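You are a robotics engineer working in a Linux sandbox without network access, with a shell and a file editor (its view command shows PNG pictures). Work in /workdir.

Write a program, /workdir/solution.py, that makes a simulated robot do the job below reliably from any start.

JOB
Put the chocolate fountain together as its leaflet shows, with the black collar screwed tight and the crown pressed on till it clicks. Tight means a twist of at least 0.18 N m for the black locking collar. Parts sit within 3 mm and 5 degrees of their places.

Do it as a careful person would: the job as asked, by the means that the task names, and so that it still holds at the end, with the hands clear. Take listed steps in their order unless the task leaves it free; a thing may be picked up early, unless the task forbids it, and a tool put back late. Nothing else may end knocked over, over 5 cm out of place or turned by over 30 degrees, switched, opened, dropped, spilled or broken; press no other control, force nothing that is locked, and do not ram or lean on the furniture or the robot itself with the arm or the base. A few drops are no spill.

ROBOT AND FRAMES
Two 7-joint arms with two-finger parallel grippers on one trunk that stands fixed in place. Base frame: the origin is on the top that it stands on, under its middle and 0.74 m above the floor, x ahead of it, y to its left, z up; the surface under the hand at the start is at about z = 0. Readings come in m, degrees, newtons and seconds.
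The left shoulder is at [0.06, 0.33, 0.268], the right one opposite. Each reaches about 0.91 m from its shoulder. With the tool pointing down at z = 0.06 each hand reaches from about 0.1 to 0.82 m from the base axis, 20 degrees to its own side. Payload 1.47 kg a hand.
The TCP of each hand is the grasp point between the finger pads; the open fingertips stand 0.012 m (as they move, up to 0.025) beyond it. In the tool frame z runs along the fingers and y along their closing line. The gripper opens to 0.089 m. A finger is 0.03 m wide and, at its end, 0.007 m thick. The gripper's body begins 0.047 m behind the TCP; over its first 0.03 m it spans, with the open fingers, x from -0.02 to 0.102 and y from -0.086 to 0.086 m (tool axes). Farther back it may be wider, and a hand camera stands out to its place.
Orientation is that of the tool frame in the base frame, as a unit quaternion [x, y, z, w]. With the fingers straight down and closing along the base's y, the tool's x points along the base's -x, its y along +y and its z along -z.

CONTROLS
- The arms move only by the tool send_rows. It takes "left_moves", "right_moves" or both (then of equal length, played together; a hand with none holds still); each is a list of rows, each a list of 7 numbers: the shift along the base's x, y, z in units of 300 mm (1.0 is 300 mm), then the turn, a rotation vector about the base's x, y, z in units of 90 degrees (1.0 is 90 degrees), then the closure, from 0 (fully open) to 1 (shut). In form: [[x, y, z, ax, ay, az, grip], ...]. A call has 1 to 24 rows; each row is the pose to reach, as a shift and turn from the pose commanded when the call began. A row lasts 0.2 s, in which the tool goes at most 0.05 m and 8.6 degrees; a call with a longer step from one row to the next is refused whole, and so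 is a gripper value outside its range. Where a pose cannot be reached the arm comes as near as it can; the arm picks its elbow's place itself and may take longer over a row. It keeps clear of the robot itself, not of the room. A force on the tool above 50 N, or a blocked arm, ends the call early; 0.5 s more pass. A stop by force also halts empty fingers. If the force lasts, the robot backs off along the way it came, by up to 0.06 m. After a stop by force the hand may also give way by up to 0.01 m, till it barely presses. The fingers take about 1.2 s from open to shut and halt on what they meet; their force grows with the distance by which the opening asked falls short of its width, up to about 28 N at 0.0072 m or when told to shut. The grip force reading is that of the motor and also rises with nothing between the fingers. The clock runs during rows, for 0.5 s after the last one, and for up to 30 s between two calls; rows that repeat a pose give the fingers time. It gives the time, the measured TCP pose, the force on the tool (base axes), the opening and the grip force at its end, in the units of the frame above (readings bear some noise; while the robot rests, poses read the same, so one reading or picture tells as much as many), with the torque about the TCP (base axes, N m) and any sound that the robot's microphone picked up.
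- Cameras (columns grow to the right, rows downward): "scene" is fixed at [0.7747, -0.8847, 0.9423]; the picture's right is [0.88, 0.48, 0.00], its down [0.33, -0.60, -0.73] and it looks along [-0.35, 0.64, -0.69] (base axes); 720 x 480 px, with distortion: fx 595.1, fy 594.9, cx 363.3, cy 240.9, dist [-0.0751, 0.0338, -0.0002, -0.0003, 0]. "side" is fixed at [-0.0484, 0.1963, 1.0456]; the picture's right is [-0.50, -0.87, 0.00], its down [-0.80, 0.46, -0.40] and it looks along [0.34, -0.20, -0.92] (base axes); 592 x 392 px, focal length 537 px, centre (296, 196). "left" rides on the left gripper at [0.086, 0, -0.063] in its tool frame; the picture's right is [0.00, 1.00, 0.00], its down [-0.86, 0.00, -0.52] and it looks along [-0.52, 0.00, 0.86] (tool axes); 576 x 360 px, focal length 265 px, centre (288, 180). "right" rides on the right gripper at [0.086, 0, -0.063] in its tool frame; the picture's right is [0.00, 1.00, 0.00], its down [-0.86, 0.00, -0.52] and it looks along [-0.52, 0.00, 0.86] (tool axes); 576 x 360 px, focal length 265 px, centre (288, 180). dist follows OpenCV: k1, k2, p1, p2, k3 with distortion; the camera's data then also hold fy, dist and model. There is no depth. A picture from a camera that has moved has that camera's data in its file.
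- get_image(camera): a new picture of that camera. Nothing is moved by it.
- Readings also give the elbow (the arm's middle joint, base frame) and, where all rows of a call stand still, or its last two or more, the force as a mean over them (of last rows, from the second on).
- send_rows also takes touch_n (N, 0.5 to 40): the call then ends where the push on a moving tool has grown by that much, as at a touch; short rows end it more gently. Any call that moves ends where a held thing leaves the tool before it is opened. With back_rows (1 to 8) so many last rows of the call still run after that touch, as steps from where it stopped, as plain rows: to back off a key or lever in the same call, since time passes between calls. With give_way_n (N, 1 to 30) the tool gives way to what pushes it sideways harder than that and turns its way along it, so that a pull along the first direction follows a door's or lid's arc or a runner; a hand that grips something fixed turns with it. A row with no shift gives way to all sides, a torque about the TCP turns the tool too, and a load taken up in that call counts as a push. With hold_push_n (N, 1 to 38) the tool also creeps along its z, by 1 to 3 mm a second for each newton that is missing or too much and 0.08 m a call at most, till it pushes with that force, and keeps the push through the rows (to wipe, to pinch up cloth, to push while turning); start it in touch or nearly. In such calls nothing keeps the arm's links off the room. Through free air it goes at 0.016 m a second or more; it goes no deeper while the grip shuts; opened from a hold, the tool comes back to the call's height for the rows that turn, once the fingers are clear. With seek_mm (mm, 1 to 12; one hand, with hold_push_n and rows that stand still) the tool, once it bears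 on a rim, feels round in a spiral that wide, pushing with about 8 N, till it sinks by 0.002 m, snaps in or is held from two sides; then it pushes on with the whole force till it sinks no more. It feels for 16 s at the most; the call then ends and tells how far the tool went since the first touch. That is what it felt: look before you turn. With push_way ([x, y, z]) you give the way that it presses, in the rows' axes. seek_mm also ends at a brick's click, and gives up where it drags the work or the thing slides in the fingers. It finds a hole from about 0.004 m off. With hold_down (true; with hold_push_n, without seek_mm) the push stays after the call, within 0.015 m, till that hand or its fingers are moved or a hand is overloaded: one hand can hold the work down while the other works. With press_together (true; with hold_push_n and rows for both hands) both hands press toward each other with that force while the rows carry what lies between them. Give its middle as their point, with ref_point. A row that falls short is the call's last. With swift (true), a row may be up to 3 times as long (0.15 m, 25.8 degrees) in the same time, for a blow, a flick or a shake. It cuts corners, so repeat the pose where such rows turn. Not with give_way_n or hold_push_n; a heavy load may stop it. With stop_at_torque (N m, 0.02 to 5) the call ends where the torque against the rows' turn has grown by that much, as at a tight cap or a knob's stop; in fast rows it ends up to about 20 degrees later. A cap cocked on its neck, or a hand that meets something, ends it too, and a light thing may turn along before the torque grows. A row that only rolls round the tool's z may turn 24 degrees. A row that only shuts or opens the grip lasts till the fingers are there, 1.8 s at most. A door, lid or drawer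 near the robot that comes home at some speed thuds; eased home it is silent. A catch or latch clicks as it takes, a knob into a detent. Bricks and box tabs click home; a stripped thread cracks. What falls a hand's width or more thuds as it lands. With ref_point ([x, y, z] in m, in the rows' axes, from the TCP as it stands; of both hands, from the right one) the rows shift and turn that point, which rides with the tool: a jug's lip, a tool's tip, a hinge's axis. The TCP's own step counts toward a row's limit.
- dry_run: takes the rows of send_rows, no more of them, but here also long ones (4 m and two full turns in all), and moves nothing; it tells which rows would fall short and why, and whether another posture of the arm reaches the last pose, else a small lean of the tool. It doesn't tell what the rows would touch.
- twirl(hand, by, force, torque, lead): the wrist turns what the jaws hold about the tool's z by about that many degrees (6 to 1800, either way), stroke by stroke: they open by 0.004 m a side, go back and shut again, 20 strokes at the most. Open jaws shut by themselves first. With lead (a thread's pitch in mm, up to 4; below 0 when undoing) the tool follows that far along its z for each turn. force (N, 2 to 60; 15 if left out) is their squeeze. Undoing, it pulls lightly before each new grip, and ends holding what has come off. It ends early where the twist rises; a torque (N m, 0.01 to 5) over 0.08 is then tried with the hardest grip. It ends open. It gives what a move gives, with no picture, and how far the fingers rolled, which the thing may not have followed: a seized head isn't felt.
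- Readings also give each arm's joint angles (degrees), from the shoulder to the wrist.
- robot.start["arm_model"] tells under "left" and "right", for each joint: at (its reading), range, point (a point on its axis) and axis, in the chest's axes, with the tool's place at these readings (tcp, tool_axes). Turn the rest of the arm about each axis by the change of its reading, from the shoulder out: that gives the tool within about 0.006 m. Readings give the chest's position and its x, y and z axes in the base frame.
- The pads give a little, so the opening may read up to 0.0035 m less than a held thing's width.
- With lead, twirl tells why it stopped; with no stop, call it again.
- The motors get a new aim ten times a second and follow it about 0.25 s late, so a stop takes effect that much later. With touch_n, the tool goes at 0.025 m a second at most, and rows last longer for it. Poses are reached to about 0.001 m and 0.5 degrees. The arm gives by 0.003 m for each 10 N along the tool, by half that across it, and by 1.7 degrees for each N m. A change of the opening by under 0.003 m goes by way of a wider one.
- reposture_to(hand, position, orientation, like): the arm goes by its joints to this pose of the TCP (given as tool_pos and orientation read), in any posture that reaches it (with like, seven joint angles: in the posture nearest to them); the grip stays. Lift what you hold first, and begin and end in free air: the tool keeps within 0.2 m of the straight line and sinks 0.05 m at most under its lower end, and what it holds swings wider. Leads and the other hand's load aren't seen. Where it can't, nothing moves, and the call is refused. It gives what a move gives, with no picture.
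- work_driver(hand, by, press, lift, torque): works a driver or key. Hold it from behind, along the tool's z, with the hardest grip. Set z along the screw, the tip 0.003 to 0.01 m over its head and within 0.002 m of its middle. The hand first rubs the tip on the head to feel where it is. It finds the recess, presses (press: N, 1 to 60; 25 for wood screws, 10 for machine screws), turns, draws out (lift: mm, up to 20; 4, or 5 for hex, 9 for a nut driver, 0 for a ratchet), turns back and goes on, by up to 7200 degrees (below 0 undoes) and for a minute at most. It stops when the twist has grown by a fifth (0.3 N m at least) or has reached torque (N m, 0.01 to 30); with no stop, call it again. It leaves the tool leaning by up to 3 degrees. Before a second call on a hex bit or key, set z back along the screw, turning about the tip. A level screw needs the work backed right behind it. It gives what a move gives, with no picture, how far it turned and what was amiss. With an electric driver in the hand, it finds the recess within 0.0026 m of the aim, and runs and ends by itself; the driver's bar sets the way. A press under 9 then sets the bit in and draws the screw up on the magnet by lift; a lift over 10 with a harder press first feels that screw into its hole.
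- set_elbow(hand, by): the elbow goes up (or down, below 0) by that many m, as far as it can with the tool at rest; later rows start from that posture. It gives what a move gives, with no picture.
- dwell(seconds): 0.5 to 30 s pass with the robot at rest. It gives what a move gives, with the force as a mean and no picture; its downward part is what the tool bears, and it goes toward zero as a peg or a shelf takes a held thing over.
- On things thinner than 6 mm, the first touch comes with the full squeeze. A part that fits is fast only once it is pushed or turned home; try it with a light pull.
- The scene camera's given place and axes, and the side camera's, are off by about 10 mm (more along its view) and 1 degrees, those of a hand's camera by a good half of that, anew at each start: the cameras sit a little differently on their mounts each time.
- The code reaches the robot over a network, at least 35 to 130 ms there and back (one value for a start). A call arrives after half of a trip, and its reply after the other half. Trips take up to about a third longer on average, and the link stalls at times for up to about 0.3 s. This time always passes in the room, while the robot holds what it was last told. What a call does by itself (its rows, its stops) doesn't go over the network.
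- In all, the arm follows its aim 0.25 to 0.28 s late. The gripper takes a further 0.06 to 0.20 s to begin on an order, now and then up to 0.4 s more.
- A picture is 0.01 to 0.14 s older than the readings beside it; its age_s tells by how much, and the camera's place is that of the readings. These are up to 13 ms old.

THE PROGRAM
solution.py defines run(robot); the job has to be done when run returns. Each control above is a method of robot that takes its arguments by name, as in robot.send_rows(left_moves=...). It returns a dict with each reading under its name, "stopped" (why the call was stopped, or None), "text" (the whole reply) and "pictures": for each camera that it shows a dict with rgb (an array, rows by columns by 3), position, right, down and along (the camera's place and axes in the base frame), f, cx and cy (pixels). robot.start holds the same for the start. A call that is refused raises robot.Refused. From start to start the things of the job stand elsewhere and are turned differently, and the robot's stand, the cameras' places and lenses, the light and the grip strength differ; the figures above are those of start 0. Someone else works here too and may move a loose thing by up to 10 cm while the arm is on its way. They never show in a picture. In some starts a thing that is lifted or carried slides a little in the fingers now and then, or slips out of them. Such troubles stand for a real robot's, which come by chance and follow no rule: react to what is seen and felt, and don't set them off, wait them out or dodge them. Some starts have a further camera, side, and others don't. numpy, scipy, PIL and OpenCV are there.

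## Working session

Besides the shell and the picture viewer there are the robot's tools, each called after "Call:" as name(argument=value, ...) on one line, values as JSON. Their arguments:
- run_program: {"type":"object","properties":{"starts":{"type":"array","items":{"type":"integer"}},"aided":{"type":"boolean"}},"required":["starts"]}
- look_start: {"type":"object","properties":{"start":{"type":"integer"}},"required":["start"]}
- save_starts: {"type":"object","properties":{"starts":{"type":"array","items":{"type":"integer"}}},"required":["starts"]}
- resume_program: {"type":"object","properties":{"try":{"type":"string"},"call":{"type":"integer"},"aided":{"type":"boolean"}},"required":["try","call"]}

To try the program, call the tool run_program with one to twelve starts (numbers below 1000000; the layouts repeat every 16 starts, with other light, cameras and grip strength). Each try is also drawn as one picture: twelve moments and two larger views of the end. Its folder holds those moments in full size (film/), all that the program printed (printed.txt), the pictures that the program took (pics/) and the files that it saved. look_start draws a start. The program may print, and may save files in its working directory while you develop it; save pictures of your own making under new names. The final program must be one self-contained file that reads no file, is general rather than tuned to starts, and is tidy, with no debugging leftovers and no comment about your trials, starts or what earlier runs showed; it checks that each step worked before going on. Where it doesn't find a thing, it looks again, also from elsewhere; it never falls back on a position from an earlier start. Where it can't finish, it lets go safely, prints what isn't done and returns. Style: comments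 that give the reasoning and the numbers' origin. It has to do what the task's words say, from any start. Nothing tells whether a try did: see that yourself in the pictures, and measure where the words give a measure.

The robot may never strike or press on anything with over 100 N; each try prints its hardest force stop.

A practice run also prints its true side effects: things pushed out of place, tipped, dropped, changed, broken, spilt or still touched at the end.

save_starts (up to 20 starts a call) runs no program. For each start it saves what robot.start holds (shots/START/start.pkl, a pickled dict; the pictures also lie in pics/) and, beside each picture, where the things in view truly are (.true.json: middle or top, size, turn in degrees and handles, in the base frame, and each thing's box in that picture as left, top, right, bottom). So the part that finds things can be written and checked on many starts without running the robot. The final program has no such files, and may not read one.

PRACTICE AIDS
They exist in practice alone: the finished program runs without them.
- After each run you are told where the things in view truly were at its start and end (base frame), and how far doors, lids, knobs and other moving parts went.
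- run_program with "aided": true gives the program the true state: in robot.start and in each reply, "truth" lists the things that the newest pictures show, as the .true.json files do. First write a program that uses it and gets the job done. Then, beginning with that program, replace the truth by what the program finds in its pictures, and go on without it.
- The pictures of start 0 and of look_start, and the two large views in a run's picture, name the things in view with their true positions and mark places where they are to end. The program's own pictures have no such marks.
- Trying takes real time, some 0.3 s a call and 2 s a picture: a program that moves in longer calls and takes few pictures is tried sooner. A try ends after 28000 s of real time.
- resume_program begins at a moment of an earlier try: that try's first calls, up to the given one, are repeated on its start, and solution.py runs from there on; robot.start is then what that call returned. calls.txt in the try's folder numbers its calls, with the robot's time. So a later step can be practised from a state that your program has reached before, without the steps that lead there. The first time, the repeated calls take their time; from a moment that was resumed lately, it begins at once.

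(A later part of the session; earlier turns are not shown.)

```bash
cd /workdir; ls; wc -l src/*; cat src/h_job.py
```

```text
dev
pics
runs
shots
solution.py
src
start0
   110 src/a_head.py
   157 src/b_arm.py
   127 src/c_shape.py
   453 src/d_vision.py
    98 src/e_room.py
   322 src/f_moves.py
   257 src/g_scout.py
   531 src/h_job.py
  2055 total


# ---------------------------------------------------------------------------------------- grips

# The tool's pose in the part's frame, the width between the pads, their opening beforehand, the hand as balls.
Grip = collections.namedtuple("Grip", "cost pose width opening load")


def make_grips(cost, pose, width):
    """A grip with 8 mm of room at each finger, and a dearer one with 4 mm for parts that lie close together."""
    return [Grip(cost + extra, pose, width, opening, np.vstack([hand_balls(opening), hand_balls(width)]))
            for extra, opening in ((0, width + 0.016), (80, width + 0.008))]


def band_grips(radius, low, leans, cost=0.0, short=0.0):
    """Grips on a band of this radius (mm), with the pads' lowest corner at height low (mm).

    Leans are from the part's axis, with the camera uppermost, or lowermost if below 0; the first is liked best.
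    For a part that stands close before something, the pads may stop short by so many mm.
    """
    grips = []
    for lean in leans:
        # The corner lies so far from the axis that the pad meets the band within 2 mm above it.
        slope, side = np.tan(np.radians(np.clip(abs(lean), 1, 89))), -1 if lean < 0 else 1
        aside = side * (np.clip(2 / slope - 2 * slope, -min(13, radius - 4), 15) + short)
        axes, corner = tool_axes(0.0, -float(lean)), np.array([-0.015 * side, 0, fingertip(radius / 500)])
        pose = Pose(np.array([aside, 0, low]) / 1000 - axes @ corner, axes)
        grips += make_grips(cost + abs(lean - leans[0]), pose, radius / 500)
    return grips


def cross_grips(radius, height, leans, cost):
    """Grips for a part that lies in a tight spot: across its axis at this height, with the camera on either side."""
    pads = UP * (fingertip(radius / 500) - 0.011)
    attitudes = [tool_axes(0.0, -float(lean)) @ rot_z(flip) for lean in leans for flip in (0.0, 180.0)]
    return [grip for axes in attitudes
            for grip in make_grips(cost, Pose(UP * height / 1000 - axes @ pads, axes), radius / 500)]


def rim_grips():
    """The basin is too wide for the fingers, so they pinch 22 mm of its wall, which slants by 31.5 degrees."""
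    axes = rot_y(31.5) @ rot_z(90.0) @ rot_y(180.0)
    pose = Pose(np.array([0.085, 0, 0.0318]) + axes[:, 2] * (0.022 - fingertip(0.007)), axes)
    return [grip for way in (0.0, 180.0) for grip in make_grips(0, pose * Pose(R=rot_z(way)), 0.007)[:1]]


GRIPS = {
    "ring": band_grips(20.9, 1.5, (0, 15, 30, -20)) + band_grips(20.9, 1.5, (50,), 200),
    "basin": rim_grips(),
    "collar": band_grips(17.6, 3, (0, 15, 30, 45, -15, -30)) + band_grips(17.6, 1.5, (45, 55, -30), 200, short=7),
    "auger": band_grips(12, 88, (0, 30)) + band_grips(12, 70, (60, 90), 80) + cross_grips(12, 20, (90, 115, 140), 200),
    "tower": (band_grips(18.2, 86, (75, 60, 90)) + band_grips(20.8, 48, (75, 90), 15)
              + band_grips(15.6, 121, (0, 25, 50), 15) + cross_grips(23.5, 24, (90, 115, 140), 60)
              + cross_grips(23.5, 10, (90, 115, 140, 155), 300)),
    # Tiers are held by their necks. The lower a tier's seat, the more the hand must lean to pass the tower.
    "large tier": band_grips(25.3, 20.5, (55, 65, 45)),
    "medium tier": band_grips(22.7, 19.5, (35, 20, 50)),
    "small tier": band_grips(20.2, 17.5, (0, 20, 35, 50, -20)),
    "crown": (band_grips(26.9, 6, (0, 20, 40, -15, -30)) + band_grips(26.9, 6, (45, 55, -30), 200, short=8)
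              + cross_grips(26.9, 22, (60, 85, 110), 200) + cross_grips(20.3, -6.5, (135,), 300)),
}

# -------------------------------------------------------------------------------------- the job

# In the leaflet's order: how high each part's foot sits over the base's foot, as felt on lowering it.
SEATS = {"ring": 0.075, "basin": 0.081, "collar": 0.084, "auger": 0.100, "tower": 0.084,
         "large tier": 0.1135, "medium tier": 0.153, "small tier": 0.189, "crown": 0.222}
# How high its foot is when it meets the rim over which it must slide with the least play.
RIMS = {"ring": 0.098, "basin": 0.098, "collar": 0.098, "auger": 0.119, "tower": 0.099,
        "large tier": 0.153, "medium tier": 0.189, "small tier": 0.219, "crown": 0.234}
# The collar first rests on its thread, 3 turns of 2 mm up; the crown on its catch.
LOOSE = {"collar": 0.006, "crown": 0.002}
PITCH = 0.002
LIFT = 0.035  # frees a part of its pedestal or peg, and of low neighbours
HEADROOM = 0.03  # over the fountain's top: a part that slides in the fingers may hang 2 cm lower
TIGHT = 0.25  # N m: the 0.18 that is asked for, and a margin for the readings' scatter
FIRM = 0.3  # N m: what is aimed at; at about 0.4 the pads slip or the base turns along

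# A place to put a part, how far over it the part arrives, and how far to the side of it it rises to that height.
Goal = collections.namedtuple("Goal", "pose rise aside")
Pick = collections.namedtuple("Pick", "arm plan option grip")


class Job:
    def __init__(self, robot):
        # Until the board is found, it is taken to lie where it brings the leaflet and the fridge nearest.
        self.link, self.room = Link(robot), Room((0.325, -0.05))
        self.arms = {hand: Arm(self.link, hand, self.room) for hand in HANDS}
        for hand, arm in self.arms.items():
            arm.other = self.arms[OTHER[hand]]
        self.scout = Scout(self.arms, self.room)
        self.stubs, self.grip, self.clicked = [], None, False
        self.failed = []  # (arm, tool pose) of picks that went wrong

    # ---------------------------------------------------------------------------------- places

    def seat(self, name):
        return Pose([*self.room.parts["base"].p[:2], BOARD_TOP + SEATS[name]])

    def seat_goal(self, name):
        """The part rises 25 mm outside the basin, and arrives high enough to clear the top even if it has slid."""
        pose = self.seat(name).moved(UP * LOOSE.get(name, 0))
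        top = max(self.room.parts[other].p[2] + SHAPES[other].height for other in self.room.mounted)
        return Goal(pose, top + HEADROOM - pose.p[2], SHAPES["basin"].radius + SHAPES[name].radius + 0.025)

    def is_placed(self, name):
        """Whether the part was last seen at its seat, or as high over it as it rests before it is fastened."""
        pose, middle = self.room.parts[name], SHAPES[name].middle
        off = pose.to_world(middle) - self.seat(name).to_world(middle)
        return (np.hypot(*off[:2]) < 0.0028 and -0.0028 < off[2] < 0.0028 + LOOSE.get(name, 0)
                and angle_between(pose.axis, UP) < 4.5)

    def spare_room(self, name, pose):
        """The room that a part at this pose has to all other things; none if it is not wholly on the board."""
        points = pose.to_world(BULKS[name].cover[:, :3])
        if not self.room.floor(points).all():
            return 0.0
        return min(np.min(self.room.distances(points, [name])[1:]),
                   np.linalg.norm(points[:, None, :2] - self.stubs, axis=-1).min() - 0.025)

    def spare_goals(self, name, attitudes=None):
        """Free places on the board to set a part down, the roomiest first.

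        Unless told otherwise, long parts are laid flat; a crown that is upside down can be turned by way of its side.
        """
        attitudes = attitudes or [Pose()] * (name not in LONG) + lying(name)[::3] * (name in LYING)
        spots = ColourMap.area(self.room.board - BOARD_HALF, self.room.board + BOARD_HALF)[::8, ::8].reshape(-1, 3)
        found = []
        for attitude, spot in itertools.product(attitudes, spots):
            pose = attitude.moved(spot + UP * BOARD_TOP)
            room = self.spare_room(name, pose)
            if room > 0.015:
                found.append((min(room, 0.05) - 0.05 * np.linalg.norm(spot[:2] - self.room.board), pose))
        return [Goal(pose, 0.03, 0.0) for _, pose in sorted(found, key=lambda item: -item[0])]

    # -------------------------------------------------------------------------------- planning

    def landings(self, arm, name, grip, goal):
        """The ways to hold the part over the goal: options, and free (costs, option numbers, postures); or None."""
        options = [Option(0, [tool.moved(UP * rise) for rise in np.linspace(0, goal.rise, 6)], grip.load)
                   for tool in around(goal.pose, grip.pose)]
        batches = list(arm.free_postures(options, [name], lambda q, _: 0))
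        return (options, *(np.concatenate(column)[::5] for column in zip(*batches))) if batches else None

    def failures(self, arm, tool):
        """How often a pick much like this one has gone wrong: within 2 cm and some 20 degrees."""
        return sum(arm is other and np.linalg.norm(tool.p - tried.p) < 0.02 and np.linalg.norm(tool.R - tried.R) < 0.5
                   for other, tried in self.failed)

    def picks(self, arm, name, goal):
        """Yields the ways for this arm to pick the part up so that it can take it to the goal, best first."""
        pose, options, owners, landings = self.room.parts[name], [], [], {}
        back = 0.06 if pose.p[2] < 0.15 else 0.1  # high on the fountain the fingers must also pass the tower
        for k, grip in enumerate(GRIPS[name]):
            own = [Option(grip.cost + 150 * self.failures(arm, tool),
                          [tool.moved(-tool.axis * back * share) for share in (0, 0.5, 1)], grip.load)
                   for tool in around(pose, grip.pose)]
            own = [option for option in own if arm.hand_room(option, [name]) > 0]
            if own:
                if grip.pose not in landings:
                    landings[grip.pose] = self.landings(arm, name, grip, goal)
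                if landings[grip.pose]:
                    options, owners = options + own, owners + [k] * len(own)

        def effort(q, which):
            total, owner = 0.25 * joint_distance(q, arm.q), np.array(owners)[which]
            for k in set(owner):
                _, costs, _, ends = landings[GRIPS[name][k].pose]
                total[owner == k] += (costs + 0.7 * joint_distance(q[owner == k, None], ends)).min(1)
            return total

        for plan in itertools.islice(arm.plans(options, [name], effort), 12):
            option = options[plan.option]
            if arm.straight_way(plan.posture, [option.tools[0].moved(UP * LIFT)]) is not None:
                yield Pick(arm, plan, option, GRIPS[name][owners[plan.option]])

    def best_pick(self, name, goal):
        """The cheaper of the two arms' best picks, or None."""
        found = [pick for arm in self.arms.values() for pick in itertools.islice(self.picks(arm, name, goal), 1)]
        return min(found, key=lambda pick: pick.plan.cost, default=None)

    def choose(self, name):
        """A goal and a pick for the part: straight to its seat, else to a place from where that can be done."""
        for arm in self.arms.values():
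            arm.park()
        goal, pose = self.seat_goal(name), self.room.parts[name]
        direct = self.best_pick(name, goal)
        # An easy pick costs up to 250. A dearer one is cramped or has failed, so two easier ones are the safer way.
        limit = direct.plan.cost - 60 if direct else np.inf
        for spare in self.spare_goals(name)[:18] if limit > 250 else ():
            pick = self.best_pick(name, spare)
            if pick and pick.plan.cost < limit:
                self.room.parts[name] = spare.pose
                onward = self.best_pick(name, goal)
                self.room.parts[name] = pose
                if onward and onward.plan.cost < limit:
                    return spare, pick
        if not direct:
            self.scout.forget(name)
            raise Trouble("neither arm can take the %s from where it lies" % name)
        return goal, direct

    # -------------------------------------------------------------------------------- handling

    def reach_round(self, arm, name, plan, option, grip):
        """Bring the open fingers round a part, after a last look at it."""
        planned, middle = self.room.parts[name], SHAPES[name].middle
        arm.enter([plan])
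        arm.set_gap(grip.opening)
        view = self.scout.picture(arm)
        if not (self.is_placed(name) and self.scout.shows(name, view) or self.scout.confirm(name, view)):
            self.scout.forget(name)
            raise Trouble("the %s is not where it was" % name)
        pose = self.room.parts[name]
        shift = pose.to_world(middle) - planned.to_world(middle)
        tilt = swing(planned.axis, pose.axis)
        tools = [tool.turned(tilt, planned.to_world(middle)).moved(shift) for tool in option.tools]
        as_planned = is_near(name, planned, pose) or (
            angle_between(planned.axis, pose.axis) < 15 and arm.straight_way(arm.q, tools[::-1]) is not None)
        if not as_planned or arm.hand_room(option._replace(tools=tools), [name]) < -0.001:
            raise Trouble("the %s lies otherwise than it seemed" % name)
        arm.go(tools[1])
        arm.move(tools[0], step=0.005, touch_n=5)
        if np.linalg.norm(arm.tool.p - tools[0].p) > 0.004:
            raise Trouble("the fingers met something at the %s" % name)

    def grasp(self, arm, name):
        """Shut the fingers, and tell by their gap that they hold the part; the pads give by up to 3.5 mm."""
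        arm.set_gap(0)
        if not -0.0045 < arm.gap - self.grip.width < 0.002:
            self.scout.forget(name)
            raise Trouble("the fingers closed to %.0f mm on the %s" % (1000 * arm.gap, name))

    def pick(self, arm, name, plan, option, grip):
        self.grip = grip
        self.reach_round(arm, name, plan, option, grip)
        self.grasp(arm, name)
        if name in LOOSE and self.room.parts[name].p[2] > SEATS["ring"] and self.is_fast(arm):
            self.room.parts[name] = self.seat(name)
            raise Trouble("the %s is fast already" % name)
        arm.held, arm.in_hand = name, grip.pose.inverse()
        self.scout.forget(name)

    def lift(self, arm):
        """Raise the held part till it is clear of its surroundings, or as far as the arm can."""
        # Beside an arm's foot the way up must slant: the zone that the robot keeps hands out of widens upward.
        hand, foot = hand_balls(arm.gap), SHOULDER * MIRROR["left" if arm.tool.p[1] > 0 else "right"]
        room = (capsule_distance(arm.tool.to_world(hand[:, :3]) + UP * LIFT, KEEP_OUT) - hand[:, 3]).min()
        if room < 0:
            arm.go(arm.tool.moved(UP * LIFT + unit((arm.tool.p - foot) * [1, 1, 0]) * (0.006 - room)))
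        tools = [arm.tool.moved(UP * height) for height in (LIFT, 0.07, 0.11, 0.16)]
        tools = [tool for tool in tools if arm.straight_way(arm.q, [tool]) is not None] or tools[:1]
        arm.go(max(tools, key=lambda tool: min(arm.load_clearance(tool.p, tool.R, arm.load()).min(), 0.012)))

    def check_hold(self, arm):
        """The basin is held by its edge. If it slides, it may sag by 30 degrees and would sweep the base along."""
        if arm.held == "basin" and not self.scout.sits_still(arm):
            if self.spare_room(arm.held, Pose([*(arm.tool * arm.in_hand).p[:2], BOARD_TOP])) > 0:
                self.lay_down(arm)
            raise Trouble("the basin sags in the fingers")

    def carry(self, arm, goal):
        """Take the held part to over the goal. It stays low till it is beside it, so that a slip does little harm."""
        landings = self.landings(arm, arm.held, self.grip._replace(pose=arm.in_hand.inverse()), goal)
        toward = ((arm.tool * arm.in_hand).to_world(SHAPES[arm.held].middle) - goal.pose.p) * [1, 1, 0]
        aside = toward * min(1, goal.aside / (np.linalg.norm(toward) + 1e-9))
        fall = UP * (goal.pose.p[2] + goal.rise - BOARD_TOP - 0.045)
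        plans, ways = [], []
        if landings:
            options, costs, numbers, ends = landings
            costs = costs + 0.7 * joint_distance(ends, arm.q)
            for k in np.argsort(costs)[:8]:
                over = options[numbers[k]].tools[-1]
                rising = arm.straight_way(ends[k], [over])
                if rising is not None:
                    out = [over.moved(aside - fall * share) for share in (0, 0.5, 1) if np.linalg.norm(aside) > 0.09]
                    out, entry = arm.free_part(rising[-1], out)
                    cost = costs[k] + 0.3 * joint_distance(entry, arm.q) - 15 * len(out)
                    plans.append(Plan(cost, len(ways), ends[k], entry))
                    ways.append(out[:1] * (len(out) > 1) + [over] * bool(out))
        for tool in ways[arm.enter(sorted(plans, key=lambda plan: plan.cost)).option]:
            self.check_hold(arm)
            arm.go(tool)

    def align(self, arm, doubt):
        """Measure the held part over the fountain and line it up there; returns its height over its seat."""
        for _ in range(3):
            # The hand's own camera sees a long part nearly end-on.
            self.scout.measure_held(arm, self.grip.pose.inverse(), from_beside=doubt or arm.held in LONG)
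            goal, part = self.seat_goal(arm.held), arm.tool * arm.in_hand
            if angle_between(part.axis, UP) < 6 and np.linalg.norm((part.p - goal.pose.p)[:2]) < 0.02:
                upright = Pose(goal.pose.p + UP * (goal.rise - HEADROOM + 0.01), swing(part.axis, UP) @ part.R)
                arm.go(upright * arm.in_hand.inverse())
                return (arm.tool * arm.in_hand).p[2] - goal.pose.p[2]
            self.carry(arm, goal)
            doubt = True
        raise Trouble("the %s does not stay put in the fingers" % arm.held)

    @staticmethod
    def feel_in(arm, weight, probes):
        """Press on a part that is caught, and step toward the side that bears; returns whether it came free."""
        rows = [-UP * 0.0015] + [-UP * 0.0025] * 4  # some 4 N
        for _ in range(probes):
            arm.shift(rows)
            # About a point 3 cm up its axis, a rim's push from below and a wall's from the side turn it alike.
            force, torque = arm.wrench((arm.tool * arm.in_hand).to_world(UP * 0.03))
            if force[2] + weight < 1.5 and np.hypot(*force[:2]) < 2:
                return True
            step = 0.001 * unit(np.cross(UP, torque))
            rows = [UP * 0.0045] + [step + UP * rise for rise in (0.0045, 0.0025, 0.001, 0, 0, 0, 0)]
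        return False

    def insert(self, arm, name):
        """Lower the held part over its rim and onto its seat, by feel."""
        goal = self.seat_goal(name)
        rim = BOARD_TOP + RIMS[name] - goal.pose.p[2]
        # A part that goes no farther when it is this near to its seat is down, and has slid in the fingers.
        near = min(0.008, 0.45 * rim)
        for attempt in range(4):
            short = self.align(arm, doubt=attempt > 0)
            arm.shift([STILL] * 3)
            weight, bottom = -arm.reading("mean force")[2], arm.tool.p[2] - short
            for _ in range(4):
                touched = arm.sink(short + 0.01, [short - rim, short, short + 0.004])
                short = arm.tool.p[2] - bottom
                if short < 0.003 or not self.feel_in(arm, weight, 3 if short < near else 8):
                    break
                short = arm.tool.p[2] - bottom
            if touched and short < near:
                return
            arm.go(Pose([*arm.tool.p[:2], bottom + goal.rise], arm.tool.R))
        raise Trouble("the %s does not go down" % name)

    def press(self, arm):
        """Press the held crown down, 2 N harder each time, till it clicks; that takes some 4 N."""
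        for _ in range(8):
            if self.link.heard_click() or arm.reading("wrist_force")[2] > 15:
                break
            arm.shift([-UP * 0.001] * 3)
        self.clicked = self.link.heard_click()

    @staticmethod
    def is_fast(arm):
        """Pull lightly on the gripped part: a rise of 3 mm meets some 4 N if it is fast, and none if it is loose."""
        arm.shift([STILL] * 5)
        before = arm.reading("mean force")[2]
        arm.shift([UP * 0.003] * 6)
        return arm.reading("mean force")[2] < min(before, 0) - 2.2

    def let_go(self, arm):
        arm.held = None
        arm.set_gap(self.grip.opening)
        arm.back_off()

    def check_seated(self, arm, name, loose=0.0):
        """Let go of a part on the fountain. Touch has told how deep it sits; pictures tell that it stays there."""
        self.room.parts[name] = self.seat(name).moved(UP * loose)
        self.let_go(arm)
        if not any(self.scout.shows(name, view) for view in self.scout.views_of(name, self.scout.picture(arm))):
            self.scout.forget(name)
            raise Trouble("the %s is not seen in its place" % name)

    def transfer(self, name):
        goal, (arm, plan, option, grip) = self.choose(name)
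        self.failed.append((arm, option.tools[0]))
        self.pick(arm, name, plan, option, grip)
        self.lift(arm)
        self.failed.pop()
        self.check_hold(arm)
        self.carry(arm, goal)
        if goal.aside:
            self.link.sounds = ""
            self.insert(arm, name)
            if name == "crown":
                self.press(arm)
            self.check_seated(arm, name, 0 if self.clicked else LOOSE.get(name, 0))
        else:
            self.lay_down(arm)

    def reach_seated(self, name, grip):
        """Bring the open fingers of either arm round a part on the fountain, from above; returns that arm."""
        for arm in self.arms.values():
            arm.park()
        options = [Option(0, [tool, tool.moved(UP * 0.03), tool.moved(UP * 0.06)], grip.load)
                   for tool in around(self.room.parts[name], grip.pose)]
        # The last joint does the screwing, so it should stand in the middle of its range.
        found = [(arm, plan) for arm in self.arms.values() for plan in itertools.islice(
            arm.plans(options, [name], lambda q, _: 0.3 * joint_distance(q, arm.q) + np.abs(q[:, 6])), 1)]
        if not found:
            raise Trouble("neither arm reaches the %s" % name)
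        (arm, plan), self.grip = min(found, key=lambda item: item[1].cost), grip
        self.reach_round(arm, name, plan, options[plan.option], grip)
        return arm

    @staticmethod
    def twist(arm):
        """Turn the gripped collar on by up to 14 degrees, and return the twist that it withstands.

        Single readings jump by 0.1 N m, which may also stop a twirl early; so the third highest counts.
        """
        twists = [0.0] * 3
        while len(twists) < 10 and sorted(twists)[-3] < FIRM:
            arm.rows([(STILL, arm.tool.axis * np.radians(2))] * 2)
            twists.append(-arm.reading("wrist_torque") @ arm.tool.axis)
        return sorted(twists)[-3]

    def tighten(self):
        """Screw the collar down, and feel that it is tight."""
        grip, twist = band_grips(17.6, 4, (0,))[0], 0.0
        arm, seat = self.reach_seated("collar", grip), self.seat("collar")
        lowest, middle = (seat * grip.pose).p[2], self.room.parts["collar"].to_world(SHAPES["collar"].middle)
        for _ in range(5):
            arm.go(Pose([*middle[:2], max(arm.tool.p[2], lowest + PITCH)], swing(arm.tool.axis, -UP) @ arm.tool.R))
            if self.link.call("twirl", hand=arm.hand, by=720, force=15, torque=TIGHT, lead=1000 * PITCH)["stopped"]:
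                self.grasp(arm, "collar")
                twist = self.twist(arm)
                if twist > TIGHT:
                    break
                arm.set_gap(grip.opening)
        self.check_seated(arm, "collar")
        if twist <= TIGHT:
            raise Trouble("the collar is not tight")

    def press_home(self):
        """Press on a crown that sits on the tower without having clicked.

        Tilted by 7 degrees it slides past its catch, so it is first raised over that, though not off the tower.
        """
        arm = self.reach_seated("crown", GRIPS["crown"][0])
        self.link.sounds = ""
        self.grasp(arm, "crown")
        rise = RIMS["crown"] - SEATS["crown"] - 0.003
        arm.go(arm.tool.moved(UP * rise))
        arm.sink(rise + 0.004, [0, rise])
        self.press(arm)
        self.check_seated(arm, "crown")
        if not self.clicked:
            raise Trouble("the crown has not clicked")

    # --------------------------------------------------------------------------------- mishaps

    def set_down(self, arm):
        """Put the held part on a free place; if it sits too askew for that, the hand takes its usual pose.

        A long part that is held from above cannot be laid flat, and is stood up.
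        """
        goals = self.spare_goals(arm.held)[:12] + self.spare_goals(arm.held, [Pose()])[:4] * (arm.held in LONG)
        for in_hand, goal in itertools.product((arm.in_hand, self.grip.pose.inverse()), goals):
            arm.in_hand = in_hand
            with contextlib.suppress(Blocked):
                self.carry(arm, goal)
                break
        self.lay_down(arm)

    def lay_down(self, arm):
        """Lower the held part straight down till it touches, and let go."""
        name, part = arm.held, arm.tool * arm.in_hand
        height = part.to_world(BULKS[name].cover[:, :3])[:, 2].min() - BOARD_TOP
        arm.sink(height + 0.02, [height, height + 0.004, height + 0.008])
        self.room.parts[name] = arm.tool * arm.in_hand
        self.let_go(arm)
        self.scout.inspect(name, self.scout.picture(arm))

    def recover(self):
        """After a mishap: set down what is still held, and get the open hands clear."""
        for arm in self.arms.values():
            if arm.held:
                with contextlib.suppress(Trouble):  # emptied fingers take a moment to shut
                    arm.shift([STILL] * 3)
                if arm.gap > self.grip.width - 0.006:
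                    self.set_down(arm)
                else:
                    self.scout.forget(arm.held, (arm.tool * arm.in_hand).p)
                    arm.held = None
            if arm.closure == 1:
                arm.set_gap(self.grip.opening)
            if arm.load_clearance(arm.tool.p, arm.tool.R, arm.load()).min() < 0.015:
                arm.back_off()

    # ------------------------------------------------------------------------------ the whole

    def mount(self, name):
        """Bring one part to its seat and fasten it, starting afresh after each mishap."""
        for attempt in range(10):
            try:
                if attempt:
                    self.recover()
                if name not in self.room.parts:
                    self.scout.find(name, self.seat(name))
                if not self.is_placed(name):
                    self.transfer(name)
                if name in self.room.parts and self.is_placed(name):
                    if name == "collar":
                        self.tighten()
                    if name == "crown" and not self.clicked:
                        self.press_home()
                    self.room.parts[name] = self.seat(name)
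                    self.room.mounted.append(name)
                    return
            except Trouble as trouble:
                print("While fitting the %s: %s." % (name, trouble))
        raise Trouble("the %s could not be fitted" % name)

    def assemble(self):
        self.scout.survey()
        # The ring's pedestal and the auger's peg stay on the board.
        self.stubs = np.array([pose.p[:2] for name, pose in self.room.parts.items()
                               if name in ("base", "ring", "auger")])
        for name in SEATS:
            self.mount(name)

    def withdraw(self):
        """Leave nothing in the hands, and take them away."""
        with contextlib.suppress(Trouble):
            self.recover()
        for arm in self.arms.values():
            with contextlib.suppress(Trouble):
                if arm.held:
                    self.lay_down(arm)
                arm.park()


def run(robot):
    job = Job(robot)
    try:
        job.assemble()
    except Trouble as trouble:
        print("Not done, as %s: %s." % (trouble, ", ".join(name for name in SEATS if name not in job.room.mounted)))
    else:
        print("The fountain is put together: the collar is tight and the crown has clicked.")
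    job.withdraw()
```

```bash
cd /workdir; cat dev/hooks.py; cat dev/stunts2.py; cat dev/mk.sh; cat dev/res.py | head -60; cat dev/ed.py
```

```text
# ---- development hooks: log to files, never steer
import pickle, traceback, os
np.set_printoptions(precision=1, suppress=True, linewidth=200)
NAMES={'black locking collar':'collar','brown crown cup':'crown','chocolate fountain base':'base','cream auger':'auger','large steel tier':'large tier','medium steel tier':'medium tier','small steel tier':'small tier','red sealing ring':'ring','steel chocolate basin':'basin','stepped steel tower':'tower','teal fountain board':'board','chocolate fountain leaflet':'leaflet'}
LIMITS=[110,8];TR={};SHOTS=[];LOGF=[];CTX={'clock':0,'n':0,'depth':0,'job':None,'cpu':time.process_time(),'t0':time.time(),'trouble':0}
def note(*a):
    if not LOGF: LOGF.append(open('log.txt','w'))
    print('%4.0f %4.0f'%(CTX['clock'],time.time()-CTX['t0']),'  '*CTX['depth'],*a,file=LOGF[0],flush=True)
def err(name,pose):
    t=TR.get(name)
    if pose is None: return 'none'+(' true %s t%s'%(t['centre'],t['tilt']) if t else '')
    m=pose.to_world(SHAPES[name].middle);s='at %s tilt %.1f'%(m*1000,angle_between(pose.axis,UP))
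    if t:
        c=np.array(t['centre'])
        if name=='base': c=c+.005*np.array([np.cos(np.radians(t['yaw']+90)),np.sin(np.radians(t['yaw']+90)),0])
        s+=' ERR %s dt %.0f'%((m-c)*1000,angle_between(pose.axis,UP)-t['tilt'])+(' (old)' if t['n']!=CTX['pic'] else '')
    return s
_call=Link.call
def _logged(self,control,**k):
    CTX['n']+=1;before=self.reply;raw=getattr(self.robot,control);got={}
    class R:
        Refused=self.robot.Refused
        def __getattr__(s,n):
            def f(**kk): got['r']=raw(**kk);return got['r']
            return f
    robot,self.robot=self.robot,R()
    try: return _call(self,control,**k)
    finally:
        self.robot=robot;r=got.get('r')
        if r is None: note('REFUSED',control)
        else:
            CTX['clock']=r.get('clock',CTX['clock'])
            if r.get('truth'):
                CTX['pic']=CTX['n'];t=r['truth'];t=t['things'] if isinstance(t,dict) else t
                if control=='get_image':
                    for x in t:
                        n=NAMES.get(x['name'],x['name']);o=TR.get(n);job=CTX['job']
                        if o and job and n in job.room.parts and o.get('free') and np.linalg.norm(np.subtract(o['centre'],x['centre']))>.004: note('MOVED',n,o['centre'],'->',x['centre'],'tilt',x['tilt'])
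                        TR[n]=dict(x,n=CTX['n'],free=job and n in job.room.parts)
            extra={a:b for a,b in r.items() if not a.startswith(('stops so far','head pan','stopped in','left_','right_','chest','left joints','right joints')) and a not in('pictures','text','truth','clock','stopped','arm_model')}
            h=k.get('hand') or ('left' if 'left_moves' in k else 'right')
            opts={a:b for a,b in k.items() if a not in('left_moves','right_moves','hand','position','orientation','like','camera')}
            if control!='get_image':
                q=np.array(r[h+'_joint angles']);F=np.array(r[h+'_wrist_force'])
                if extra or (r['stopped'] and 'changed by' not in r['stopped']) or control=='twirl' or np.abs(F).max()>9 or abs(r[h+'_wrist_torque'][2])>.12 or os.environ.get('ALL') or ('like' in k and np.abs(q-k['like']).max()>20):
                    note('.',CTX['n'],control,h,opts,'p',np.array(r[h+'_tool_pos'])*1000,'F',F,'T',np.array(r[h+'_wrist_torque'])*100,'gap %.1f'%(r[h+'_finger_gap']*1000),extra or '',(r['stopped'] or '')[:70],np.round(q-k['like']) if 'like' in k else '')
Link.call=_logged
def wrap(cls,meth,after=None,show=True):
    f=getattr(cls,meth)
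    def g(self,*a,**k):
        names=[x if isinstance(x,str) else x.hand for x in a if isinstance(x,(str,Arm))]
        if show: note(meth,*names);CTX['depth']+=1
        t=time.process_time()
        try: r=f(self,*a,**k)
        except Trouble as e: note('TROUBLE in',meth,e);CTX['trouble']+=3*(meth=='find');raise
        finally:
            if show: CTX['depth']-=1
        if after: after(self,r,time.process_time()-t,*a,**k)
        return r
    setattr(cls,meth,g)
def _pic(s,v,t,arm):
    if len(SHOTS)>LIMITS[0] or CTX['trouble']>LIMITS[1]: raise RuntimeError('dev limit')
    P=lambda p:(p.p,p.R)
    SHOTS.append(dict(n=CTX['n'],clock=CTX['clock'],hand=arm.hand,casts={h:c.cast for h,c in s.cameras.items()},gap=v.gap,balls=np.float32(v.robot_balls),png=cv2.imencode('.png',v.rgb)[1],stated=P(v.stated),f=v.focal,c=v.centre,
        places={h:P(c.place) for h,c in s.cameras.items()},mounts={h:P(c.mount) for h,c in s.cameras.items()},truth=dict(TR),parts={n:P(p) for n,p in s.room.parts.items()},board=s.room.board,held=arm.held,in_hand=P(arm.in_hand) if arm.held else None,q=arm.q,qo=arm.other.q));v.number=len(SHOTS)-1
wrap(Scout,'picture',_pic,False)
def _survey(s,r,t):
    note('cpu %.0f'%t,'mounts',[(c.mount.p*1000,Rotation.from_matrix(c.mount.R).as_rotvec()*1000,c.cast*100) for c in s.cameras.values()],'ahead',[round((CAMERA_MOUNT.inverse()*c.place).p[2]*1000,1) for c in s.cameras.values()],'bias',[a.bias*1000 for a in s.arms.values()])
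    for n,p in s.room.parts.items(): note('  ',n,err(n,p))
wrap(Scout,'survey',_survey);wrap(Scout,'inspect');wrap(Scout,'find')
wrap(Scout,'confirm',lambda s,r,t,name,view:note('confirm',name,'#%d'%view.number,r,'m %.2f'%match([view],name,s.room.parts[name],s.room.without(name)),'views',len(s.seen[name]),err(name,s.room.parts[name])),False)
def _held(s,V,t,arm,*a,**k):
    v=V[0]
    p=v.tool*arm.in_hand;g=CTX['job'].grip.pose;nom=v.tool*g.inverse();m=SHAPES[arm.held].middle
    note('held',arm.held,'#%d'%v.number,'a',*['%.2f'%agreement([u],arm.held,p,s.room.without(arm.held))[0] for u in V],'slide',(p.to_world(m)-nom.to_world(m))@v.tool.R*1000,np.degrees(np.cross(nom.axis,p.axis)@v.tool.R),err(arm.held,p))
wrap(Scout,'measure_held',_held,False)
wrap(Scout,'track',lambda s,r,t,v,*a:note('track #%d'%v[-1].number,r,err('base',s.room.parts['base'])),False)
def _shows(s,r,t,name,v):
    pose,others,sh=s.room.parts[name],s.room.without(name),grid(0.0015,0.0005,(-0.001,0,0.001))
    note('shows',name,'#%d'%v.number,r,'m %.2f'%match([v],name,pose.moved(sh[agreement([v],name,pose,others,sh).argmax()]),others),err(name,pose))
wrap(Scout,'shows',_shows,False)
def _choose(s,r,t,name):
    goal,(arm,plan,option,grip)=r
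    note('chose',arm.hand,'cost %.0f'%plan.cost,'lean %.0f'%angle_between(grip.pose.axis,-UP),'width %.1f open %.1f'%(grip.width*1000,grip.opening*1000),'q',np.round(plan.posture),'goal',goal.pose.p*1000,'cpu %.0f'%t)
wrap(Job,'choose',_choose,False)
wrap(Job,'pick',lambda s,r,t,arm,*a:note('gripped gap %.1f'%(arm.gap*1000),'F',arm.reading('wrist_force'),'grip',arm.reading('grasp_force')),False)
wrap(Job,'carry',lambda s,r,t,arm,*a:note('carried gap %.1f'%(arm.gap*1000),'q',np.round(arm.q),'F',arm.reading('wrist_force')),False)
def _sink(arm,r,t,*a):
    p=arm.tool*arm.in_hand;g=CTX['job'].seat_goal(arm.held).pose;note('sank',arm.held,r,'off',(p.p-g.p)*1000)
wrap(Arm,'sink',_sink,False)
def _wrench(arm,r,t,about):
    p=arm.tool*arm.in_hand;g=CTX['job'].seat_goal(arm.held).pose;note('  probe off',(p.p-g.p)*1000,'F',r[0],'T',r[1]*100)
wrap(Arm,'wrench',_wrench,False)
wrap(Arm,'retrace',lambda s,r,t:note('PRINT retrace',s.hand,r),False)
for _m in ('mount','tighten','press','press_home','set_down','withdraw'): wrap(Job,_m)
wrap(Job,'recover',lambda s,r,t:CTX.update(trouble=CTX['trouble']+1))
_print=print
def print(*a,**k):
    if not k: note('PRINT',*a)
    _print(*a,**k)
_run=run
def run(robot):
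    init=Job.__init__
    def i(s,r): init(s,r);CTX['job']=s
    Job.__init__=i
    try: _run(robot)
    except Exception: note(traceback.format_exc());print('CRASH')
    note('END calls',CTX['n'],'pics',len(SHOTS),'cpu %.0f'%(time.process_time()-CTX['cpu']))
    note('TRUE',{n:(np.array(t['centre'])*1000,t['tilt']) for n,t in TR.items()})
    pickle.dump(SHOTS,open('shots.pkl','wb'))
_twist0=Job.twist
def _tw0(arm):
    t=_twist0(arm);note('twist %.2f'%t);return t
Job.twist=staticmethod(_tw0)
def _sits(s,r,t,arm):
    p=arm.tool*arm.in_hand;note('sits',arm.held,'#%d'%(len(SHOTS)-1),r,'gap %.1f'%(arm.gap*1000),err(arm.held,p),'cpu %.0f'%t)
wrap(Scout,'sits_still',_sits,False)
wrap(Job,'lay_down')

# ---- development only: provoke the mishaps whose handling is to be tried
LIMITS[:]=[130,12]
ST=set()
def once(tag,p):
    if tag in ST: return False
    ST.add(tag);go=np.random.default_rng(int(time.time()*1e6)%2**32).random()<p
    if go: note('PRINT STUNT',tag)
    return go
_lift=Job.lift
def _lift2(job,arm):
    _lift(job,arm)
    if arm.held=='basin' and once('sag',.55):
        c=1-(arm.gap+.005)/FULL_GAP
        job.link.call('send_rows',**{arm.hand+'_moves':[[0,0,.02,0,0,0,c],[0,0,.04,0,0,0,c],[0,0,.06,0,0,0,1],[0,0,.06,0,0,0,1]]})
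Job.lift=_lift2
_align=Job.align
def _align2(job,arm,doubt):
    h=_align(job,arm,doubt)
    if arm.held=='auger' and once('auger down',.35): raise Trouble('a stunt')
    if arm.held=='crown' and once('crown tilt',.85):
        t=arm.tool;arm.go(t.turned(turn(t.R[:,1]*np.radians(9)),(t*arm.in_hand).to_world(UP*.003)))
    return h
Job.align=_align2
def _found(s,r,t,name,*a): note('PRINT','FOUND',name,err(name,s.room.parts.get(name)))
wrap(Scout,'find',_found,False)
#!/bin/bash
# mk.sh letters files...
cd /workdir; L=$1; shift
(for ((i=0;i<${#L};i++)); do cat src/${L:$i:1}_*.py; done; cat "$@" </dev/null) > solution.py
python3 -c "import solution"

# ---- development only: go on from a saved state
RES={'parts': {'base': [[0.38671874487157587, 0.0020575727367147132, 0.009000000000000001], [[1.0, 0.0, 0.0], [0.0, 1.0, 0.0], [0.0, 0.0, 1.0]]], 'crown': [[0.22586061440296015, 0.33353032793380066, 0.0075820329571297095], [[0.9999997158519839, 3.177364267532911e-06, 0.000753847369351992], [8.093604769513975e-06, 0.9998882307020093, -0.014950787206672521], [-0.0007538106164577694, 0.014950789059778659, 0.9998879465600355]]], 'ring': [[0.38671874487157587, 0.0020575727367147132, 0.08399999999999999], [[1.0, 0.0, 0.0], [0.0, 1.0, 0.0], [0.0, 0.0, 1.0]]], 'basin': [[0.38671874487157587, 0.0020575727367147132, 0.09], [[1.0, 0.0, 0.0], [0.0, 1.0, 0.0], [0.0, 0.0, 1.0]]], 'collar': [[0.38671874487157587, 0.0020575727367147132, 0.093], [[1.0, 0.0, 0.0], [0.0, 1.0, 0.0], [0.0, 0.0, 1.0]]], 'auger': [[0.38671874487157587, 0.0020575727367147132, 0.109], [[1.0, 0.0, 0.0], [0.0, 1.0, 0.0], [0.0, 0.0, 1.0]]], 'tower': [[0.38671874487157587, 0.0020575727367147132, 0.093], [[1.0, 0.0, 0.0], [0.0, 1.0, 0.0], [0.0, 0.0, 1.0]]], 'large tier': [[0.38671874487157587, 0.0020575727367147132, 0.1225],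 [[1.0, 0.0, 0.0], [0.0, 1.0, 0.0], [0.0, 0.0, 1.0]]], 'medium tier': [[0.38671874487157587, 0.0020575727367147132, 0.162], [[1.0, 0.0, 0.0], [0.0, 1.0, 0.0], [0.0, 0.0, 1.0]]], 'small tier': [[0.38671874487157587, 0.0020575727367147132, 0.198], [[1.0, 0.0, 0.0], [0.0, 1.0, 0.0], [0.0, 0.0, 1.0]]]}, 'board': [0.376, 0.00400000000000067], 'mounts': {'right': [[-0.0006400403576651213, -0.0005461605821160017, 0.00360886665441569], [[0.9999933941080087, -0.002437825242658581, -0.002696061651816741], [0.0024317475822119563, 0.9999945001906226, -0.002255258788416851], [0.002701544750794715, 0.0022486877490175815, 0.9999938225106029]]], 'left': [[-0.004825475720814986, -0.002281659097533083, 0.00048434573227052456], [[0.9998967349312833, 0.00822320879282839, -0.011785512755470585], [-0.008136545009992868, 0.9999396451258904, 0.00738259715880752], [0.011845510080202121, -0.007285941439403869, 0.9999032947981931]]]}, 'places': {'right': [[0.08613440649470179, 0.0, -0.06322236921402037], [[5.2403616145857567e-17, -0.8558159982509733, -0.5172803660856365], [1.0, 6.123233995736766e-17, 0.0], [3.1674287229427295e-17, -0.5172803660856365, 0.8558159982509733]]], 'left': [[0.08610081616134291, 0.0, -0.06316679558981218], [[5.2403616145857567e-17, -0.8558159982509733, -0.5172803660856365], [1.0, 6.123233995736766e-17, 0.0], [3.1674287229427295e-17, -0.5172803660856365, 0.8558159982509733]]]}, 'casts': {'right': [0.027940893545746803, -0.03879648074507713, -0.0021305084228515625], 'left': [0.002433920046314597, -0.015485054813325405, -0.029581833630800247]}}
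def _assemble(job):
    room=job.room;room.board=np.array(RES['board']);room.parts={n:Pose(*p) for n,p in RES['parts'].items()}
    for h,c in job.scout.cameras.items(): c.mount=Pose(*RES['mounts'][h]);c.place=Pose(*RES['places'][h]);c.cast=np.float32(RES['casts'][h])
    def compare(c,stated,read):
        t=stated*c.place.inverse();return np.r_[t.p-read.p,twist_between(read.R,t.R)]
    Camera.compare=compare
    for a in job.arms.values(): a.closure=float(np.clip(1-a.gap/FULL_GAP,0,1))
    job.stubs=room.board+np.array([(.01,0),(-.105,.125),(-.1,-.11)])
    names=list(SEATS);k=names.index('crown');room.mounted+=names[:k]
    for n in names[k:]: job.mount(n)
Job.assemble=_assemble
def sub(f,a,b,n=1):
    f='/workdir/'+f;s=open(f).read();assert s.count(a)>=1,(f,a);open(f,'w').write(s.replace(a,b) if n==0 else s.replace(a,b,n))
def between(f,a,b,new):
    f='/workdir/'+f;s=open(f).read();i=s.index(a);j=s.index(b,i+1) if b else len(s);open(f,'w').write(s[:i]+new+s[j:])
```

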